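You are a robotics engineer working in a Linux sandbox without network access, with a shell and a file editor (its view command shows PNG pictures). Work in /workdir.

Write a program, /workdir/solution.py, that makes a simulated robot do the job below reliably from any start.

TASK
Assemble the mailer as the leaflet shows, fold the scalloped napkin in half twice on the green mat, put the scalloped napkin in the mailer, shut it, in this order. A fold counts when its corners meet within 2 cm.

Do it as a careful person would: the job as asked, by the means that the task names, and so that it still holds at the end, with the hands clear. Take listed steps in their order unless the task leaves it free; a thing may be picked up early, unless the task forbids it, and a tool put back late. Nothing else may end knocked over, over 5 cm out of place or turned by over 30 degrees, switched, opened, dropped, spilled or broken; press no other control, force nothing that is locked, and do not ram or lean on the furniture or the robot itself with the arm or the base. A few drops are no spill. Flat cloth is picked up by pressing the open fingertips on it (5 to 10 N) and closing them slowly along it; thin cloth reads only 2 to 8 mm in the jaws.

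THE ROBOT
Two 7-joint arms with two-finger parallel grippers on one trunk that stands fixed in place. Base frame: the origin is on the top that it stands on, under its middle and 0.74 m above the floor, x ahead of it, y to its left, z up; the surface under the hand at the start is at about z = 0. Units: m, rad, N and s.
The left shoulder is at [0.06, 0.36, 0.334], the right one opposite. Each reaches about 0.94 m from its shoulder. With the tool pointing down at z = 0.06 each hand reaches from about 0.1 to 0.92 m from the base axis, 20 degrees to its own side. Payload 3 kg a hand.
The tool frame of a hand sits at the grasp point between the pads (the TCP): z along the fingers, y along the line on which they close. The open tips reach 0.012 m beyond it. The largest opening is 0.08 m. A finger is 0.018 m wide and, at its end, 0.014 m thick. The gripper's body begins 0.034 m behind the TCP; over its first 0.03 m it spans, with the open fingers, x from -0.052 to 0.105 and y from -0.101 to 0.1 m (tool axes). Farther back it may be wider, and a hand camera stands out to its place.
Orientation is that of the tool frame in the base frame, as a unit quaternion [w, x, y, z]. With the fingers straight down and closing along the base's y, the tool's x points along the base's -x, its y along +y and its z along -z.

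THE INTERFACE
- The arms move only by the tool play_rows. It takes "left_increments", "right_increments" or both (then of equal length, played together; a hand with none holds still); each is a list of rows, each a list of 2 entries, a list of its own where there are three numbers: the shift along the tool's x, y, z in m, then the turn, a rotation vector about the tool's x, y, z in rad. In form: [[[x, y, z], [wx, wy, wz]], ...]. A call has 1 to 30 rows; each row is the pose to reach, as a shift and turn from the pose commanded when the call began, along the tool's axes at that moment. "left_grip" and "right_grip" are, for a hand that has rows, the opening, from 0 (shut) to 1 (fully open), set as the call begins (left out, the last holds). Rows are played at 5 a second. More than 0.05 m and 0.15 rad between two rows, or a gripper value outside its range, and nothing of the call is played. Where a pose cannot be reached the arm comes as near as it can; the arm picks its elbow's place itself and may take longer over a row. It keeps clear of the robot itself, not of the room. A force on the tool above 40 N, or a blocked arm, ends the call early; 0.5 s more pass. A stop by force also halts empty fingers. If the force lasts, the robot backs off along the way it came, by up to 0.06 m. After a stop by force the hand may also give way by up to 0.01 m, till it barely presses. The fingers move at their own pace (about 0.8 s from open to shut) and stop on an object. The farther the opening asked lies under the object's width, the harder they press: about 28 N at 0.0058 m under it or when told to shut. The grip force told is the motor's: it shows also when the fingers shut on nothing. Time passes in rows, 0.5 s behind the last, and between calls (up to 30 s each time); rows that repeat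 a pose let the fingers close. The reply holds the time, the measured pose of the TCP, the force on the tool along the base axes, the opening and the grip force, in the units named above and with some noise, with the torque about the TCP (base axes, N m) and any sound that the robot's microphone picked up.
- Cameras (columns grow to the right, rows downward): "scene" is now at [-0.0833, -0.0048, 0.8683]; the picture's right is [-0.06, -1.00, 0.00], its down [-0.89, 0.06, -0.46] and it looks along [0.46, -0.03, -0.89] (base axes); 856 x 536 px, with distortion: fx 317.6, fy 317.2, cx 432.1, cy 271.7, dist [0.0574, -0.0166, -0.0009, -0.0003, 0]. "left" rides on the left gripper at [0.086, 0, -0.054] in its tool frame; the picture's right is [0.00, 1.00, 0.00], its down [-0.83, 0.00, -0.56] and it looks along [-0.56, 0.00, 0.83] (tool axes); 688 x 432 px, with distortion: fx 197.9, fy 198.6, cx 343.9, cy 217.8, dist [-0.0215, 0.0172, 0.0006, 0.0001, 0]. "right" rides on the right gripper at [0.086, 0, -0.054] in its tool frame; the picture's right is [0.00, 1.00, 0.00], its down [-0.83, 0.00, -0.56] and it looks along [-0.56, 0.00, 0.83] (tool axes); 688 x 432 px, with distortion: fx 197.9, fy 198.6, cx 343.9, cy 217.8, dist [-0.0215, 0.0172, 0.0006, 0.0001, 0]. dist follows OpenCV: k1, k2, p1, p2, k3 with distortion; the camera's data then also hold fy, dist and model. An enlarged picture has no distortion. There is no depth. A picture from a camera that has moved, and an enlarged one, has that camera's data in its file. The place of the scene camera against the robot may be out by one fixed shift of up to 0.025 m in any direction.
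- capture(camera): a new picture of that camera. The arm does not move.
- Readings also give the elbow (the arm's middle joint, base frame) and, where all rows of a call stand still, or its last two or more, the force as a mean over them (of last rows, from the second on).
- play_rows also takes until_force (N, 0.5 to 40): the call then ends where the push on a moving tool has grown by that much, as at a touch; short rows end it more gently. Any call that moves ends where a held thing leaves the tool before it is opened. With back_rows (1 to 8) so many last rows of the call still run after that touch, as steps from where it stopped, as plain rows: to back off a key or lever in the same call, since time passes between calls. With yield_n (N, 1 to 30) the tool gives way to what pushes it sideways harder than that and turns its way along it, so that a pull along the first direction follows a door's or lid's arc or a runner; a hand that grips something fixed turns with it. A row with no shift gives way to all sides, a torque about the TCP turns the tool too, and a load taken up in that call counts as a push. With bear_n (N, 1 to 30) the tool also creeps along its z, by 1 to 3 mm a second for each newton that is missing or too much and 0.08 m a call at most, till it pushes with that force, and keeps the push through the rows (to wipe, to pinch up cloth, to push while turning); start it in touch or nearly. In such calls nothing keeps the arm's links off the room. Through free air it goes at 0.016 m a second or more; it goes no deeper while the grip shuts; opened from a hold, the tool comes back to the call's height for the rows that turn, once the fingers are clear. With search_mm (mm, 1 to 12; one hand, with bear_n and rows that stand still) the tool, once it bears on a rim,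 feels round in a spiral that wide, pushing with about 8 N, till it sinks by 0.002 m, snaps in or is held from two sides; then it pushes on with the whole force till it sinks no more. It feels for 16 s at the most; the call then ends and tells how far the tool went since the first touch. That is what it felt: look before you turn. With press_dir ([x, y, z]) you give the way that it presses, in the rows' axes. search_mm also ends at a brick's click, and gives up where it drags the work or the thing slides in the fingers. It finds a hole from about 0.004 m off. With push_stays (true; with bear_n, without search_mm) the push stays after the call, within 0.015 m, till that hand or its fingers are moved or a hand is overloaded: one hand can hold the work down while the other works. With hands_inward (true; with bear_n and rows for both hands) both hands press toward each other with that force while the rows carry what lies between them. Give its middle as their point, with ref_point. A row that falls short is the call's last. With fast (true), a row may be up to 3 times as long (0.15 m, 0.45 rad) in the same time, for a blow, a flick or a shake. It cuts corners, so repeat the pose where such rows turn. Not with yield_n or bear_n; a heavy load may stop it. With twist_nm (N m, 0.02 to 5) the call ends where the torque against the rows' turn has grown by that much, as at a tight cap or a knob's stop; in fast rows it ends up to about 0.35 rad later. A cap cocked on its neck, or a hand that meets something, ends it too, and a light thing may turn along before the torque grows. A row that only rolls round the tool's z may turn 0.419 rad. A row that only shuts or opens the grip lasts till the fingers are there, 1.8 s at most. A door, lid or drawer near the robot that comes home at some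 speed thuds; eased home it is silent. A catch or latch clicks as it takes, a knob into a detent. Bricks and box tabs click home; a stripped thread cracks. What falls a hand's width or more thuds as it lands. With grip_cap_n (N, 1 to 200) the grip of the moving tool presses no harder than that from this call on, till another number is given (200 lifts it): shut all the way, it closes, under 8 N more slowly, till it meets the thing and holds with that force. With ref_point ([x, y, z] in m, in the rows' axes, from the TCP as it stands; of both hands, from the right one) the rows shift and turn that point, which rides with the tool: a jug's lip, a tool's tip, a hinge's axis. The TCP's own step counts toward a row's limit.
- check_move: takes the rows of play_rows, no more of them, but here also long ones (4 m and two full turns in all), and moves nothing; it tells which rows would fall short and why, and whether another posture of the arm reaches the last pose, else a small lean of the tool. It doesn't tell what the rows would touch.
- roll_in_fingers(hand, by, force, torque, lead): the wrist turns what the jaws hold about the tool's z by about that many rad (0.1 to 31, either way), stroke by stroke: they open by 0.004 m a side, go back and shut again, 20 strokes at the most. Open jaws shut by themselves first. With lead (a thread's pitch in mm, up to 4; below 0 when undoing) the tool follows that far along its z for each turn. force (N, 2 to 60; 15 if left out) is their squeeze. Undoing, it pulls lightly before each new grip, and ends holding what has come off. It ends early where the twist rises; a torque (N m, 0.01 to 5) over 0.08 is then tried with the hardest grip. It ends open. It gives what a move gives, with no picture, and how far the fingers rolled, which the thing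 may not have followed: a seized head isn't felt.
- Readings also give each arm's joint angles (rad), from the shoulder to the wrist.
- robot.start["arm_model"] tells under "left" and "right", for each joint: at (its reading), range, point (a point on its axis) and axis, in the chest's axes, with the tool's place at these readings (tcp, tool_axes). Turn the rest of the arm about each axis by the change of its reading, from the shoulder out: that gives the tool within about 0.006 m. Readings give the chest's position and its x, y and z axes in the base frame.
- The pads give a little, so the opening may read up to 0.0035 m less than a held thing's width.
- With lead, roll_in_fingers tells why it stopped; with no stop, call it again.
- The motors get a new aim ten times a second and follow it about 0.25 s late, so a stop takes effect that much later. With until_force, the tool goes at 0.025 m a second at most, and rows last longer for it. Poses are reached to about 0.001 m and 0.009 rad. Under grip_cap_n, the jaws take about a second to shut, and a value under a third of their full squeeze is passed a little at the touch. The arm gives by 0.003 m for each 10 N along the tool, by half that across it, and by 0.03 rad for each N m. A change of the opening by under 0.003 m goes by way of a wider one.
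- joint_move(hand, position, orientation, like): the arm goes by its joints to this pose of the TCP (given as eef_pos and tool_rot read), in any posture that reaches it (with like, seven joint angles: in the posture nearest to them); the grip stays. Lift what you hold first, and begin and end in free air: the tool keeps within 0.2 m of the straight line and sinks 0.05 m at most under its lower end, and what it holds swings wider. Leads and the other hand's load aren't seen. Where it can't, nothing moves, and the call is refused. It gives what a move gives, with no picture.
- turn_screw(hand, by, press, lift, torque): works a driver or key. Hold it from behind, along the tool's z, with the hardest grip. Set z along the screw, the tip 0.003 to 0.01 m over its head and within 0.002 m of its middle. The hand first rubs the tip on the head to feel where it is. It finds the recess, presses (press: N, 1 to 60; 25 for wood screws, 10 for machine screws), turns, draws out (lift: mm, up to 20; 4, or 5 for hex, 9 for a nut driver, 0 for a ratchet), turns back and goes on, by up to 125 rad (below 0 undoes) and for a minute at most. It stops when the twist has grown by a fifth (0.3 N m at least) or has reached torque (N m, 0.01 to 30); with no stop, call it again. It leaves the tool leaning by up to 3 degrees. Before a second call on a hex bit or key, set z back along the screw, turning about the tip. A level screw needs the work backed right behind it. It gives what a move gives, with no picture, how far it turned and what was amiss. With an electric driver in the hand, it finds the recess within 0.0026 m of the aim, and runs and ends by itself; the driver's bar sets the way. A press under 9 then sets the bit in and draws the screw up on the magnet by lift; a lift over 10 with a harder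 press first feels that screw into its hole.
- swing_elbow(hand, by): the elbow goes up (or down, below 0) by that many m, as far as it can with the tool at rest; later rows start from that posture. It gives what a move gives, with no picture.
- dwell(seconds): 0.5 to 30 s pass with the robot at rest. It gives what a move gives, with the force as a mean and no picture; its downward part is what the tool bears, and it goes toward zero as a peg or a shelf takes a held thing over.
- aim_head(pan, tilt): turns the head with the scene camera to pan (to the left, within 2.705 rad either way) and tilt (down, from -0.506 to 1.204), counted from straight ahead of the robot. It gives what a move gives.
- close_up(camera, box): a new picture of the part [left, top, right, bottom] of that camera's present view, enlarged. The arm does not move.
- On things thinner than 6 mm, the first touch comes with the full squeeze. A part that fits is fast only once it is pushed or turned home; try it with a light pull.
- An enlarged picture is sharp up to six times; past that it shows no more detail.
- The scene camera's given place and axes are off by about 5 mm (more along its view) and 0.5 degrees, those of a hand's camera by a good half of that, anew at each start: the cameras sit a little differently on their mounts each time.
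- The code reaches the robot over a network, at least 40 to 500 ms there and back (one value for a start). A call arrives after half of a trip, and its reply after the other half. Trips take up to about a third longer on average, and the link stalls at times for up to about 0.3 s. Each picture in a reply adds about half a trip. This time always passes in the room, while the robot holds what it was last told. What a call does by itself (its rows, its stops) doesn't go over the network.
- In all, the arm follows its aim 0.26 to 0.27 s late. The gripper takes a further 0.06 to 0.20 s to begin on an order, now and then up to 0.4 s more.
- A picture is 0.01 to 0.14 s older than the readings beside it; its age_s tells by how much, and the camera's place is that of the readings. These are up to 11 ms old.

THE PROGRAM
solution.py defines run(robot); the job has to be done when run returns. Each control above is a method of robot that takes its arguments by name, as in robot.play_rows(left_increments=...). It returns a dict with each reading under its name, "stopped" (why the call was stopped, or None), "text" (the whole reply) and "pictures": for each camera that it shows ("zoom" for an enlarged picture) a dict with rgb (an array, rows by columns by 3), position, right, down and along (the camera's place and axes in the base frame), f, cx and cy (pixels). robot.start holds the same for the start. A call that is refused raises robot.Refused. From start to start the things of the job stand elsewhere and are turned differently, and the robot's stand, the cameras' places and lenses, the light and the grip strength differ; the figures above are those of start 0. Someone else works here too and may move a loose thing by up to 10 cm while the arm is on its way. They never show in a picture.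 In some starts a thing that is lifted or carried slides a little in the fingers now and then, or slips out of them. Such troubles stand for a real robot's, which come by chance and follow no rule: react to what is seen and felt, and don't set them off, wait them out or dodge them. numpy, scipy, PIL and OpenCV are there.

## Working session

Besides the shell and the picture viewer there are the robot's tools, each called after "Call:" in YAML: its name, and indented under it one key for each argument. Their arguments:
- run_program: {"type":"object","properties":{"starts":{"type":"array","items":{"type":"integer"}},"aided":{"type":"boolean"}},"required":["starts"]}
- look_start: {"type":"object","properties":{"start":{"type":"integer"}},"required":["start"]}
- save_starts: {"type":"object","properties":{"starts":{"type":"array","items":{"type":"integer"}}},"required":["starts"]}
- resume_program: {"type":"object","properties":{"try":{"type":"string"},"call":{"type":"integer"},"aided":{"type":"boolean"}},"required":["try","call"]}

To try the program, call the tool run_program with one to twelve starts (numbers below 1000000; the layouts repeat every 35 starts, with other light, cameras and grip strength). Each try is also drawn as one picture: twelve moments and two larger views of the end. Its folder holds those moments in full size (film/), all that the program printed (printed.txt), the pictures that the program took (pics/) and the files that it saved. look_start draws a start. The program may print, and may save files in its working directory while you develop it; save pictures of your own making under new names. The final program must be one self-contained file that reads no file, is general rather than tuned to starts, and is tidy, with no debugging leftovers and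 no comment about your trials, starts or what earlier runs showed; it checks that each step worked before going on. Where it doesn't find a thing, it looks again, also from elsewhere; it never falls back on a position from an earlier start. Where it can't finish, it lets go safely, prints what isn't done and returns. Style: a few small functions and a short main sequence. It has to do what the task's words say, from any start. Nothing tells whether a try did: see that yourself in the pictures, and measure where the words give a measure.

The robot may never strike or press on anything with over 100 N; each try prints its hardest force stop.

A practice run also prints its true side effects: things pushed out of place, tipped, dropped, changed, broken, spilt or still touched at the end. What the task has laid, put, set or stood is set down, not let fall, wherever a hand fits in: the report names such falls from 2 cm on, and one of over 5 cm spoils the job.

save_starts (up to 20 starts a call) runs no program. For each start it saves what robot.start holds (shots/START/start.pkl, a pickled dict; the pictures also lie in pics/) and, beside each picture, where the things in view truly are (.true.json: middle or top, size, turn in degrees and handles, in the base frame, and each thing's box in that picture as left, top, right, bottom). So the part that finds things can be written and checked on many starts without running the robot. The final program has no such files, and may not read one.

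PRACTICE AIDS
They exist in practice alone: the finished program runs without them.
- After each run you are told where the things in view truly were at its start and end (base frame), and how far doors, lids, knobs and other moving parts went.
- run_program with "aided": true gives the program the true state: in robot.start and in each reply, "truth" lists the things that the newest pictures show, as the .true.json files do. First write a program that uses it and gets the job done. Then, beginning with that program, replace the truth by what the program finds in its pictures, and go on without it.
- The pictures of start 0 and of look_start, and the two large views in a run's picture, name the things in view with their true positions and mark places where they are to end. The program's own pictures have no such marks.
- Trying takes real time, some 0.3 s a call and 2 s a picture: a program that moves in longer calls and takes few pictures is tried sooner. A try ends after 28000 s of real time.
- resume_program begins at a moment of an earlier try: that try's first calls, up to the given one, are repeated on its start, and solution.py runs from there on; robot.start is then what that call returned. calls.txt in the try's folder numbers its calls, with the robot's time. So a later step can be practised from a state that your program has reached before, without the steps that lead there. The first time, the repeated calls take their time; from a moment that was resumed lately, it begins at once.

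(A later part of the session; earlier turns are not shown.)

View /tmp/a.png

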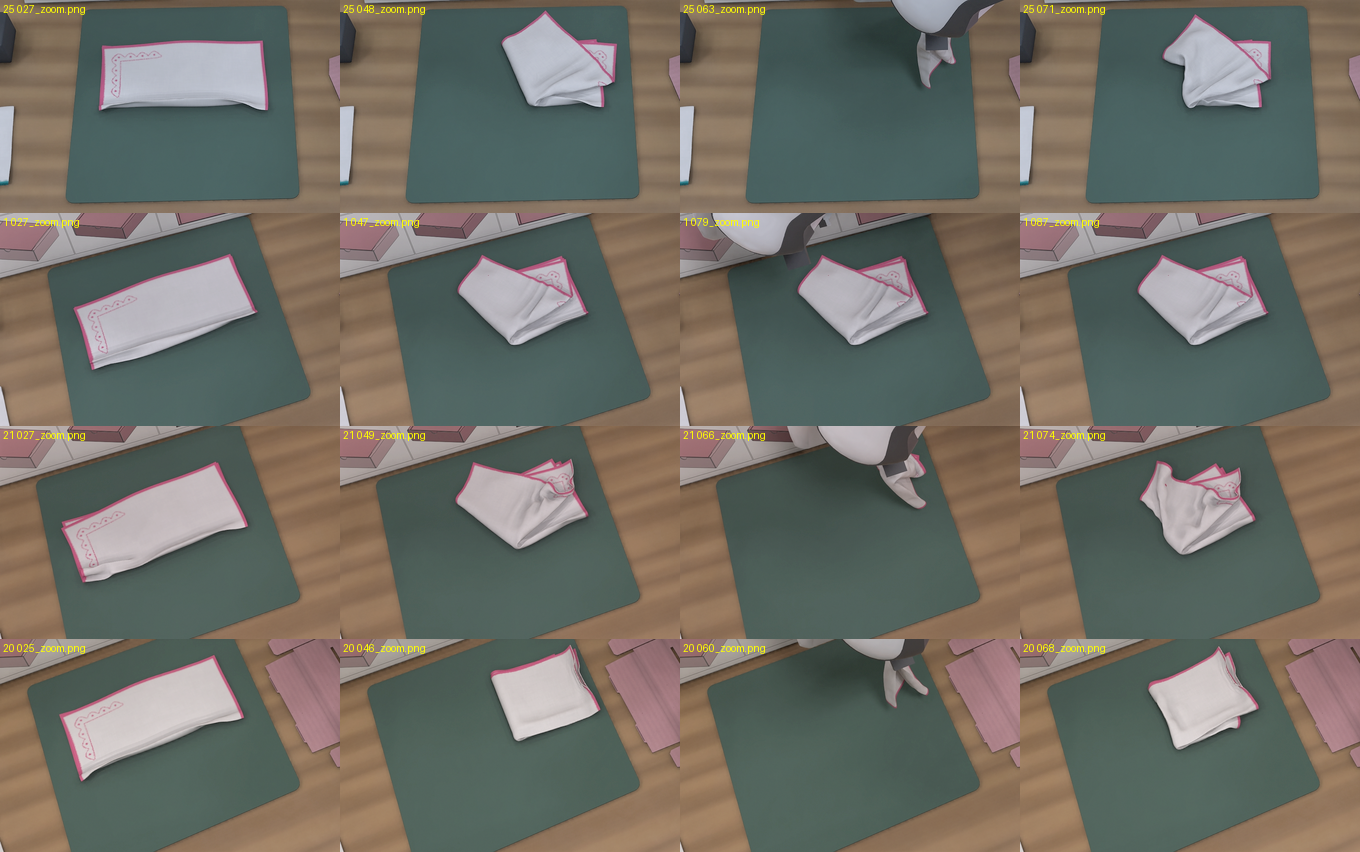

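```bash
cd /workdir; ls; wc -l src/*.py dev/*.py; cat src/core.py
```

```text
dev
pics
runs
shots
solution.py
src
start0
   312 src/box.py
    66 src/card.py
   184 src/core.py
   308 src/plan.py
    97 dev/aid.py
   312 dev/box_ok_051.py
    29 dev/e1.py
    26 dev/e2.py
    20 dev/e3.py
    35 dev/e4.py
    23 dev/e5.py
    22 dev/e6.py
    40 dev/e7.py
    20 dev/e8.py
    64 dev/explore.py
    10 dev/f1.py
     8 dev/f2.py
     8 dev/f3.py
    24 dev/f4.py
    11 dev/f5.py
    22 dev/f6.py
     9 dev/f7.py
     7 dev/f8.py
    40 dev/gait_ok.py
    18 dev/geo.py
   104 dev/lib.py
    19 dev/m.py
   100 dev/mock.py
    25 dev/n1.py
    27 dev/n2.py
    37 dev/n3.py
    58 dev/n4.py
    28 dev/n5.py
    64 dev/n6.py
   104 dev/place.py
    10 dev/t.py
  2291 total
import cv2
import numpy as np
from scipy.spatial.transform import Rotation

HANDS = ('left', 'right')
UP, ACROSS = np.array([0., 0., 1.]), np.array([1., 0., 0.])
TIP = 0.0124          # finger ends beyond the TCP
HALF = 0.0085         # half the width of a finger
THICK = 0.0133        # thickness of a finger end
CARD = 0.003


class Failed(Exception):
    """A step that could not be completed."""


# ---------------------------------------------------------------- geometry

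def vec(*values):
    return np.array(values, float)


def sin(degrees):
    return np.sin(np.radians(degrees))


def cos(degrees):
    return np.cos(np.radians(degrees))


def wrap(degrees):
    return (degrees + 180) % 360 - 180


def heading(v):
    return np.degrees(np.arctan2(v[1], v[0]))


def shift(x=0., y=0., z=0.):
    pose = np.eye(4)
    pose[:3, 3] = x, y, z
    return pose


def spin(axis, degrees, about=(0, 0, 0)):
    pose = np.eye(4)
    pose[:3, :3] = Rotation.from_rotvec(np.radians(degrees) * vec(*axis)).as_matrix()
    pose[:3, 3] = about - pose[:3, :3] @ about
    return pose


def flat(x, y, yaw):
    return shift(x, y) @ spin(UP, yaw)


def apply(pose, points):
    return np.asarray(points, float) @ pose[:3, :3].T + pose[:3, 3]


def tool(at, facing, lean=0., toward=0., point=(0, 0, 0), nod=0.):
    """Pose of a hand that has `point` (tool axes, from between the finger ends) at `at`.

    `facing` is the direction of its camera side; the wrist leans by `nod` that way and by `lean` to `toward`.
    """
    turn = spin((-sin(toward), cos(toward), 0), lean) @ spin(UP, facing) @ spin((0, 1, 0), nod)
    return shift(*at) @ turn @ np.diag([1., -1, -1, 1]) @ shift(-point[0], -point[1], -point[2] - TIP)


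def mirror(pose, side):
    """The same hand pose for the other side of the y axis, when `side` is -1."""
    return np.diag([side, 1, 1, 1.]) @ pose @ np.diag([1, side, 1, 1.])


def between(a, b, t):
    pose = np.eye(4)
    turn = Rotation.from_matrix(a[:3, :3].T @ b[:3, :3]).as_rotvec()
    pose[:3, :3] = a[:3, :3] @ Rotation.from_rotvec(turn * t).as_matrix()
    pose[:3, 3] = a[:3, 3] + t * (b[:3, 3] - a[:3, 3])
    return pose


def gap(a, b):
    turn = Rotation.from_matrix(a[:3, :3].T @ b[:3, :3]).magnitude()
    return np.linalg.norm(a[:3, 3] - b[:3, 3]), turn


# ---------------------------------------------------------------- moving the arms

class Rig:
    """The robot, with the pose that each hand was last told to take."""

    def __init__(self, robot):
        self.robot = robot
        self.now = robot.start
        self.aim = {hand: self.pose(hand) for hand in HANDS}
        self.swing = {'left': 0., 'right': 0.}
        self.folds, self.holder = {}, None

    def call(self, control, **arguments):
        reply = getattr(self.robot, control)(**arguments)
        if 'left_eef_pos' in reply:
            self.now = reply
        return reply

    def pose(self, hand):
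        w, x, y, z = self.now[hand + '_tool_rot']
        pose = shift(*self.now[hand + '_eef_pos'])
        pose[:3, :3] = Rotation.from_quat([x, y, z, w]).as_matrix()
        return pose

    def force(self, hand):
        return vec(*self.now[hand + '_ft_force'])

    def width(self, hand):
        return self.now[hand + '_gripper_width']

    def heard(self, sound):
        return any(line.startswith('heard') and sound in line for line in self.now['text'].splitlines())

    def move(self, paths, speed=0.2, rate=0.7, rest=0, grip=None, folding=(), **options):
        """Lead the hands through their lists of poses together.

        `grip` maps hands to openings, `folding` creases to the angles that the move leaves them at.
        """
        self.folds.update(folding)
        paths = {hand: [self.aim[hand]] + list(path) for hand, path in paths.items()}
        rows = {hand: [] for hand in paths}
        for i in range(max(map(len, paths.values())) - 1):
            legs = {hand: (path[min(i, len(path) - 1)], path[min(i + 1, len(path) - 1)])
                    for hand, path in paths.items()}
            seconds = max(max(far / speed, turn / rate) for far, turn in (gap(*leg) for leg in legs.values()))
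            count = max(1, int(np.ceil(5 * seconds - 0.01)))
            for hand, leg in legs.items():
                rows[hand] += [between(*leg, k / count) for k in range(1, count + 1)]
        rows = {hand: poses + poses[-1:] * rest for hand, poses in rows.items()}
        for first in range(0, max(map(len, rows.values())), 30):
            self.play({hand: poses[first:first + 30] for hand, poses in rows.items()}, grip or {}, options)
            grip = None

    def play(self, rows, grip, options, again=1):
        """Play up to 30 rows; after a jolt that has passed, the hands go on to where they were meant to."""
        arguments = dict(options)
        for hand, poses in rows.items():
            steps = [np.linalg.inv(self.aim[hand]) @ pose for pose in poses]
            arguments[hand + '_increments'] = [
                [step[:3, 3].tolist(), Rotation.from_matrix(step[:3, :3]).as_rotvec().tolist()] for step in steps]
            if hand in grip:
                arguments[hand + '_grip'] = float(np.clip(grip[hand] / 0.08, 0, 1))
        stopped = self.call('play_rows', **arguments)['stopped']
        if not stopped:
            self.aim.update({hand: self.pose(hand) if 'bear_n' in options else poses[-1]
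                             for hand, poses in rows.items()})
            return
        count = len(next(iter(rows.values())))
        meant = {hand: rows.get(hand, [self.aim[hand]] * count) for hand in HANDS}
        self.aim = {hand: self.pose(hand) for hand in HANDS}
        if not again:
            raise Failed('a move was stopped: %s' % stopped)
        row = int(np.argmin([sum(np.dot(gap(self.aim[hand], meant[hand][i]), (1, 0.1)) for hand in rows)
                             for i in range(count)]))
        back = max(gap(self.aim[hand], meant[hand][row])[0] for hand in HANDS)
        steps = np.linspace(0, 1, int(back / 0.006) + 3)[1:]
        self.play({hand: [between(self.aim[hand], meant[hand][row], t) for t in steps] for hand in HANDS}, {}, {}, 0)
        self.play({hand: poses[row:] for hand, poses in rows.items()}, grip, options, 0)

    def swing_to(self, hand, pose, posture):
        """Go by the joints, to end in `posture`."""
        turn = np.roll(Rotation.from_matrix(pose[:3, :3]).as_quat(), 1)
        stopped = self.call('joint_move', hand=hand, position=pose[:3, 3].tolist(), orientation=turn.tolist(),
                            like=posture.tolist())['stopped']
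        self.aim[hand] = self.pose(hand)
        if stopped:
            raise Failed('a move was stopped: %s' % stopped)

    def go(self, hand, *poses, grip=None, **options):
        self.move({hand: poses}, grip=None if grip is None else {hand: grip}, **options)

    def set_grip(self, hand, opening, rest=4):
        self.go(hand, self.aim[hand], grip=opening, rest=rest)

    def press(self, hand, touching, newtons):
        """From just above, come down to the pose `touching` and keep a push there."""
        self.go(hand, shift(z=0.004) @ touching, speed=0.08)
        self.go(hand, shift(z=-0.0005 * newtons) @ touching, speed=0.01, rest=1)
```

```bash
cd /workdir; cat src/card.py src/plan.py
```

```text
# ---------------------------------------------------------------- the mailer
# Mailer frame: origin on the table under the middle of the base, x to its right, y to its lid.

WALL_Y = 0.0865       # front and back creases
WALL = 0.0475         # height of the front wall
LID_REACH = 0.2575    # from the back crease to the edge of the tuck


def both_halves(half):
    return half + [(-x, y) for x, y in half[::-1]]


def card_panels():
    """Panel name: parent, a point of its crease, the way it runs from there, flat outline."""
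    panels = {
        'base': (None, (0, 0), (1, 0), both_halves([(.098, -.0865), (.098, .0865)])),
        'front': ('base', (0, -.0865), (0, -1), both_halves([(.095, -.0865), (.095, -.134), (.0105, -.134),
                                                            (.0074, -.1266), (.001, -.1235)])[::-1]),
        'back': ('base', (0, .0865), (0, 1), both_halves([(.095, .0865), (.095, .1346)])),
        'lid': ('back', (0, .1346), (0, 1), both_halves([(.087, .1346), (.087, .3043)])),
        'tuck': ('lid', (0, .3043), (0, 1), both_halves([(.082, .3043), (.082, .322), (.079, .333),
                                                        (.071, .341), (.06, .344)]))}
    ear = [(.095, .0885), (.173, .0895), (.177, .094), (.177, .116), (.152, .128), (.095, .132)]
    sided = {
        'front ear': ('front', .095, [(x, -y) for x, y in ear]),
        'back ear': ('back', .095, ear),
        'outer': ('base', .098, [(.098, -.0865), (.1463, -.0865), (.1463, .0865), (.098, .0865)]),
        'top': ('outer', .1463, [(.1463, -.083), (.153, -.083), (.153, .083), (.1463, .083)]),
        'inner': ('top', .153, [(.153, -.083), (.1985, -.0805), (.1985, -.062), (.2015, -.06), (.2015, -.032),
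                                (.1985, -.03), (.1985, .03), (.2015, .032), (.2015, .06), (.1985, .062),
                                (.1985, .0805), (.153, .083)]),
        'wing': ('lid', .087, [(.087, .137), (.095, .141), (.107, .158), (.119, .185), (.1255, .208),
                               (.1255, .283), (.087, .296)])}
    for side in (1, -1):
        for name, (parent, crease, outline) in sided.items():
            panels[name, side] = (parent if parent in panels else (parent, side), (side * crease, 0), (side, 0),
                                  [(side * x, y) for x, y in outline])
    return panels


PANELS = card_panels()


def panel_poses(box, folds):
    """Where each panel has been taken from its flat place, with the creases at the angles `folds`."""
    poses = {None: box}
    for name, (parent, crease, way, _) in PANELS.items():
        poses[name] = poses[parent] @ spin((way[1], -way[0], 0), folds.get(name, 0), (*crease, CARD / 2))
    return poses


def card_points(box, folds, above=-1.):
    """Points spread over the card, leaving out those lower than `above`."""
    points = []
    for name, pose in panel_poses(box, folds).items():
        if name:
            rim = np.array(PANELS[name][3])
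            rim = np.concatenate([np.linspace(a, b, int(np.linalg.norm(b - a) / 0.03) + 1, endpoint=False)
                                  for a, b in zip(rim, np.roll(rim, -1, 0))])
            spread = np.concatenate([rim, (rim[::2] + rim.mean(0)) / 2, [rim.mean(0)]])
            points.append(apply(pose, np.c_[spread, np.full(len(spread), CARD / 2)]))
    points = np.concatenate(points)
    points = points[points[:, 2] > above]
    return points[np.unique(np.round(points / 0.012), axis=0, return_index=True)[1]]


# ---------------------------------------------------------------- reach and clearance

BACK_WALL, SIDE_WALL = 0.38, 0.83     # from the middle of the mat
MAT = 0.158                           # half its size
CLEAR = 0.03


class Arm:
    """Kinematics of one arm, for many postures at once."""

    def __init__(self, start, hand):
        model, chest = start['arm_model'][hand], vec(*start['chest position'])
        self.side = 1 if hand == 'left' else -1
        self.zero = vec(*model['at'])
        self.low, self.high = np.transpose(model['range'])
        self.points = model['point'] + chest
        self.axes = model['axis'] / np.linalg.norm(model['axis'], axis=1, keepdims=True)
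        self.tool = shift(*(model['tcp'] + chest))
        self.tool[:3, :3] = Rotation.from_matrix(np.transpose(model['tool_axes'])).as_matrix()
        self.inward = -self.side * np.sign(self.forward(np.array([[0, 0, 0, 1.5, 0, 1.5, 0]]))[2][5, 0, 1])

    def forward(self, q):
        """Tool poses, and a point and the direction of every joint axis."""
        pose, points, axes = np.tile(np.eye(4), (len(q), 1, 1)), [], []
        for point, axis, angle in zip(self.points, self.axes, (q - self.zero).T):
            points.append(pose[:, :3] @ np.r_[point, 1])
            axes.append(pose[:, :3, :3] @ axis)
            joint = np.tile(np.eye(4), (len(q), 1, 1))
            joint[:, :3, :3] = Rotation.from_rotvec(np.outer(angle, axis)).as_matrix()
            joint[:, :3, 3] = point - joint[:, :3, :3] @ point
            pose = pose @ joint
        return pose @ self.tool, np.array(points), np.array(axes)

    def solve(self, q, goals, rounds=4, swing=None):
        """Postures near `q` that reach the goals, and by how much they miss them.

        `swing` asks for an elbow that far out of the upright plane through shoulder and wrist.
        """
        low, high = self.low + 0.02, self.high - 0.02
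        for left in range(rounds, -1, -1):
            pose, points, axes = self.forward(q)
            turn = Rotation.from_matrix(goals[:, :3, :3] @ pose[:, :3, :3].transpose(0, 2, 1)).as_rotvec()
            error = np.c_[goals[:, :3, 3] - pose[:, :3, 3], 0.3 * turn]
            if not left:
                return q, np.linalg.norm(error, axis=1)
            slope = np.concatenate([np.cross(axes, pose[:, :3, 3] - points), 0.3 * axes], 2).transpose(1, 2, 0)
            eased = (slope * np.clip(np.minimum(q - low, high - q) / 0.3, 0.02, 1)[:, None]).transpose(0, 2, 1)
            inverse = eased @ np.linalg.inv(slope @ eased + 1e-4 * np.eye(6))
            drift = 0.3 * (np.maximum(0, 0.5 - q + low) - np.maximum(0, 0.5 - high + q))
            if swing is not None:
                out = np.cross(UP, points[5] - points[0]) * self.side
                out /= np.linalg.norm(out, axis=1, keepdims=True)
                lever = (np.cross(axes[:3], points[3] - points[:3]) * out).sum(2).T
                drift[:, :3] += 10 * lever * (swing - ((points[3] - points[0]) * out).sum(1))[:, None]
            step = (inverse @ error[..., None] + (left > 2) * (np.eye(7) - inverse @ slope) @ drift[..., None])[..., 0]
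            q = np.clip(q + step / np.maximum(1, abs(step).max(1, keepdims=True) / 0.3), low, high)

    def reach(self, goals, swing=0.):
        """Elbow-up postures for the goals, found afresh."""
        wrist = goals[:, :3, 3] - 0.2 * goals[:, :3, 2] - self.points[0]
        q = np.tile([0, 0.3, 0, 2.2, 0, 0.64, 0], (len(goals), 1))
        q[:, 0] = np.arctan2(wrist[:, 1], wrist[:, 0]) * np.sign(self.axes[0, 2])
        pose, _, axes = self.forward(q)
        roll = np.radians(facing_of(goals) - facing_of(pose)) * np.sign(axes[6, :, 2])
        middle = (self.low[6] + self.high[6]) / 2
        q[:, 6] = (roll - middle + np.pi) % (2 * np.pi) - np.pi + middle
        return self.solve(np.clip(q, self.low + 0.05, self.high - 0.05), goals, 14, swing)[0]

    def balls(self, q):
        """The arm as balls (x, y, z, radius): 4 column, 4 upper arm, 13 forearm, 15 hand, 2 fingers."""
        pose, p, a = self.forward(q)
        bulge = p[5] + 0.075 * self.inward * a[5]

        def hand(x, y, z):
            return pose[:, :3] @ (x, y, z, 1)
        links = [(p[0] - 0.22 * UP, p[0], .085, 4), (p[1], p[2], .075, 4),
                 (p[3] - .055 * a[3], p[3] + .055 * a[3], .065, 2), (bulge + .4 * (p[3] - p[5]), bulge, .05, 3),
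                 (p[3], p[4], .065, 6), (p[5] - .03 * a[5], p[5] + .03 * a[5], .06, 2),
                 (hand(0, 0, -.25), hand(0, 0, -.12), .052, 4), (hand(.085, 0, -.068),) * 2 + (.022, 1),
                 (hand(-.02, -.075, -.061), hand(-.02, .075, -.061), .027, 5),
                 (hand(.01, -.075, -.061), hand(.01, .075, -.061), .027, 5),
                 (hand(0, -.04, 0), hand(0, .04, 0), .012, 2)]
        return np.stack([np.c_[start + t * (end - start), np.full(len(q), radius)]
                         for start, end, radius, count in links for t in np.linspace(0, 1, count)], 1)


def facing_of(poses):
    """Direction of the camera side of hands, as it would be if they stood upright."""
    x, z = poses[..., :3, 0], poses[..., :3, 2]
    x = x - x[..., 2:] * (z - UP) / (z[..., 2:] - 1)
    return np.degrees(np.arctan2(x[..., 1], x[..., 0]))


def as_balls(points):
    return np.concatenate([points, np.zeros(points.shape[:-1] + (1,))], -1)


def apart(a, b):
    """Least gap between two sets of balls, for each of many cases."""
    centres = a[..., :, None, :3].astype('f4') - b[..., None, :, :3].astype('f4')
    gaps = np.sqrt(np.einsum('...i,...i', centres, centres)) - a[..., :, None, 3] - b[..., None, :, 3]
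    return gaps.min((-1, -2), initial=1.)


def room_gap(rig, balls):
    x, y, z, radius = np.moveaxis(balls, -1, 0)
    front, end = rig.leaflet
    leaflet = np.linalg.norm(np.maximum(0, [0.93 * (front + 0.4 * z - x), end - y, z - 0.265]), axis=0) + 0.01
    return (np.min([rig.mat[0] + BACK_WALL - x, y - rig.mat[1] + SIDE_WALL - 0.015, leaflet], 0) - radius).min(-1)


def arm_gap(rig, hand, q):
    """How much an arm in the postures `q` has to spare, and its balls."""
    arm = rig.arms[hand]
    balls = arm.balls(q)
    pole = np.hypot(balls[:, 8:, 0] + 0.05, balls[:, 8:, 1]) - balls[:, 8:, 3] - 0.02
    return np.min([0.4 * np.minimum(q - arm.low, arm.high - q).min(1) - 0.01, apart(balls[:, 19:], balls[:, :5]),
                   room_gap(rig, balls[:, 8:]), pole.min(1)], 0), balls


def posture(rig, hand):
    return np.array([rig.now[hand + '_joint angles']])


def other(hand):
    return HANDS[hand == 'left']


def raised(arm, q, pose, heights=(0.07, 0.12, 0.18, 0.25, 0.32)):
    """Postures with the hand lifted from `pose` to each of the heights."""
    found = []
    for height in heights:
        q = arm.solve(q, (shift(z=max(0., height - pose[2, 3])) @ pose)[None], 6)[0]
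        found.append(q[0])
    return found


def best_route(rig, hand, goal):
    """Postures on the way up, across and down to `goal` that keep clear of things; and the room to spare."""
    arm, start = rig.arms[hand], posture(rig, hand)
    end = arm.reach(goal[None], rig.swing[hand])
    ups, downs = raised(arm, start, rig.aim[hand]), raised(arm, end, goal)
    middles = np.array([(up + down) / 2 for up in ups for down in downs])
    poses = arm.forward(middles)[0]
    detours = [arm.solve(middles, shift(*by) @ poses, 6, rig.swing[hand])[0]
               for by in ((0, 0, .1), (.12, 0, 0), (-.12, 0, 0), (0, .12, 0), (0, -.12, 0))]
    routes = np.array([(start[0], ups[i // len(downs)], middle, downs[i % len(downs)], end[0])
                       for some in [middles] + detours for i, middle in enumerate(some)])
    card = as_balls(card_points(rig.box, rig.folds, 0.02))
    neighbour = rig.arms[other(hand)].balls(posture(rig, other(hand)))[0]
    spare, tips = np.ones(len(routes)), []
    for leg, count in enumerate((2, 8, 8, 3)):
        for t in np.linspace(0, 1, count + 1)[:-1] + 0.5 / count:
            room, balls = arm_gap(rig, hand, (1 - t) * routes[:, leg] + t * routes[:, leg + 1])
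            near = apart(balls[:, 8:] if leg in (1, 2) else balls[:, 8:-12], card) + 0.01
            low = balls[:, -12:, 2].min(1) - 0.02 if leg in (1, 2) else room
            spare = np.min([spare, room, near, low, apart(balls[:, 8:], neighbour) + 0.01], 0)
            tips.append(balls[:, -1, :3])
    effort = np.linalg.norm(np.diff(tips, axis=0), axis=2).sum(0) + 0.2 * (np.arange(len(routes)) >= len(middles))
    best = np.argmin(effort + 30 * np.maximum(0, CLEAR - spare))
    return routes[best, [1, 3] if best < len(middles) else [1, 2, 3]], spare[best]


def travel(rig, hand, goal, grip=None):
    if isinstance(rig, Rehearsal):
        return rig.jump(hand, goal)
    postures, rig.spare = best_route(rig, hand, goal)
    poses = rig.arms[hand].forward(postures)[0]
    rise = max(0., poses[0, 2, 3] - rig.aim[hand][2, 3])
    if rise > 0.01 or grip is not None and abs(grip - rig.width(hand)) > 0.005:
        rig.go(hand, shift(z=rise) @ rig.aim[hand], grip=grip)
    for pose, q in zip(poses[1:], postures[1:]):
        rig.swing_to(hand, pose, q)
    rig.go(hand, goal, grip=grip)


class Rehearsal(Rig):
    """Stands in for the robot and notes the poses that a step asks for, in the mailer's frame."""

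    def __init__(self, folds):
        self.box, self.folds = np.eye(4), dict(folds)
        self.aim, self.moments, self.holder = {}, [], None

    def call(self, control, **arguments):
        pass

    def width(self, hand):
        return 0.

    def heard(self, sound):
        return True

    def jump(self, hand, goal):
        self.aim[hand] = goal
        self.moments.append((hand, goal, True, dict(self.folds)))

    def move(self, paths, folding=(), **_):
        before = dict(self.folds)
        for hand, path in paths.items():
            for part, pose in enumerate(path, 1):
                for name in folding:
                    self.folds[name] = np.interp(part, (0, len(path)), (before.get(name, 0), folding[name]))
                far, turn = gap(pose, [moment[1] for moment in self.moments if moment[0] == hand][-1])
                if far > 0.04 or turn > 0.3:
                    self.moments.append((hand, pose, False, dict(self.folds)))
            self.aim[hand] = path[-1]


def card_gap(rig, places, folds):
    """How far the card stays from the mat, the room and the right arm's foot, at each of `places`."""
    points = as_balls(card_points(np.eye(4), folds) @ places[:, :3, :3].transpose(0, 2, 1) + places[:, None, :3, 3])
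    x, y, z = points[..., 0], points[..., 1], points[..., 2]
    mat = np.maximum(np.maximum(abs(x - rig.mat[0]), abs(y - rig.mat[1])) - MAT, z - 0.01) + CLEAR
    foot = np.maximum(x - 0.15, abs(y + 0.36) - 0.09) + 0.015
    return np.minimum(np.minimum(mat, foot).min(1), room_gap(rig, points) + 0.01)


def step_gap(rig, step, places):
    """How much there is to spare when `step` is done with the mailer at each of `places`."""
    trial = Rehearsal(rig.folds)
    step(trial)
    spare, q, balls = card_gap(rig, places, rig.folds), {}, {}
    for hand, pose, afresh, folds in trial.moments:
        arm, goals = rig.arms[hand], places @ pose
        q[hand], miss = arm.solve(arm.reach(goals, rig.swing[hand]) if afresh else q[hand], goals, 5)
        room, balls[hand] = arm_gap(rig, hand, q[hand])
        room = np.where(miss > 0.004, -miss, room)
        links = np.concatenate([some[:, 8:21] for some in balls.values()], 1)
        links[..., :3] = (links[..., :3] - places[:, None, :3, 3]) @ places[:, :3, :3]
        spare = np.min([spare, room, apart(links, as_balls(card_points(np.eye(4), folds, 0.1))) + 0.02], 0)
        if len(balls) == 2:
            spare = np.minimum(spare, apart(balls['left'][:, 8:], balls['right']) + 0.015)
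    return spare


def slide_gap(rig, grip, path):
    """How much there is to spare while the mailer is taken by `grip` through the places `path`."""
    places = np.array([between(a, b, t) for a, b in zip([rig.box] + path, path) for t in np.linspace(0, 1, 8)])
    trial = Rehearsal(rig.folds)
    take_front_wall(trial, *grip)
    spare = card_gap(rig, places, trial.folds)
    spare = [np.maximum(spare, spare - min(spare[0] - 0.025, 0)).min() + 0.005]
    hand, arm = grip[0], rig.arms[grip[0]]
    q = posture(rig, hand) if grip == rig.holder else arm.reach((rig.box @ trial.held)[None], rig.swing[hand])
    for place in places:
        q, miss = arm.solve(q, (place @ trial.held)[None], 6)
        room, balls = arm_gap(rig, hand, q)
        spare += [-miss[0] if miss[0] > 0.004 else room[0] + 0.01,
                  apart(balls[0, 8:21], as_balls(card_points(place, trial.folds, 0.1))) + 0.03]
    return min(spare)


def best_place(rig, ways, yaws):
    """Which of the `ways` of doing a step has most room, and where the mailer should stand for it.

    Returns the way, the grip on the front wall that takes the mailer there (None if it may stay) and its path.
    """
    here = [step_gap(rig, way, rig.box[None])[0] for way in ways]
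    rig.spare = max(here),
    if max(here) < CLEAR:
        places = np.array([flat(x, rig.mat[1] - y, yaw) for x in np.arange(0.28, 0.56, 0.03)
                           for y in np.arange(0.29, 0.58, 0.03) for yaw in yaws])
        places = places[card_gap(rig, places, rig.folds) > 0.015]
        spare = np.minimum([step_gap(rig, way, places) for way in ways], CLEAR + 0.01)
        worth = spare.max(0) - [np.dot(gap(rig.box, place), (0.02, 0.004)) for place in places]
        grips = sorted([('left', -1), ('right', 1), ('left', 1), ('right', -1)], key=lambda grip: grip != rig.holder)
        for i in np.argsort(-worth)[:12]:
            if spare[:, i].max() < max(here) + 0.006:
                continue
            middle = between(rig.box, places[i], 0.5)
            for grip in grips:
                for path in [[]] + [[shift(x, y) @ middle] for x, y in ((0, -.06), (.06, -.06), (-.06, -.06), (0, -.12))]:
                    if slide_gap(rig, grip, path + [places[i]]) > 0.022:
                        rig.spare += spare[:, i].max(),
                        return ways[spare[:, i].argmax()], grip, path + [places[i]]
    return ways[np.argmax(here)], None, []


def swept(rig, step):
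    """The hand that begins `step`, and the room that it and the card take up till the other hand joins in."""
    trial = Rehearsal(rig.folds)
    step(trial)
    first, balls = trial.moments[0][0], []
    arm = rig.arms[first]
    for hand, pose, afresh, folds in trial.moments:
        if hand != first:
            break
        goal = (rig.box @ pose)[None]
        q = arm.solve(arm.reach(goal, rig.swing[hand]) if afresh else q, goal, 5)[0]
        balls += [arm.balls(q)[0, 8:], as_balls(card_points(rig.box, folds, 0.06))]
        if afresh:
            balls.append(arm.balls(arm.solve(q, shift(z=0.1) @ goal, 5)[0])[0, 8:])
    return first, np.concatenate(balls)


def stand_clear(rig, hand, balls):
    """Take a hand to a resting place, unless it is well away from `balls` already."""
    arm, y = rig.arms[hand], rig.mat[1]
    if apart(arm.balls(posture(rig, hand))[0, 8:], balls) > 0.05:
        return
    if hand == 'left':
        rests = [tool((x, y + by, z), 150) for x, by, z in ((.33, -.03, .2), (.33, .1, .2), (.38, .28, .3))]
    else:
        rests = [tool((x, max(y - by, -0.62), z), 190) for z in (.3, .42, .54) for by in (.55, .66) for x in (.42, .52, .33)]
    room, arms = arm_gap(rig, hand, arm.reach(np.array(rests), rig.swing[hand]))
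    travel(rig, hand, rests[np.argmax(np.min([room + 0.025, apart(arms[:, 8:], balls), 0.065 + 0 * room], 0))])
```

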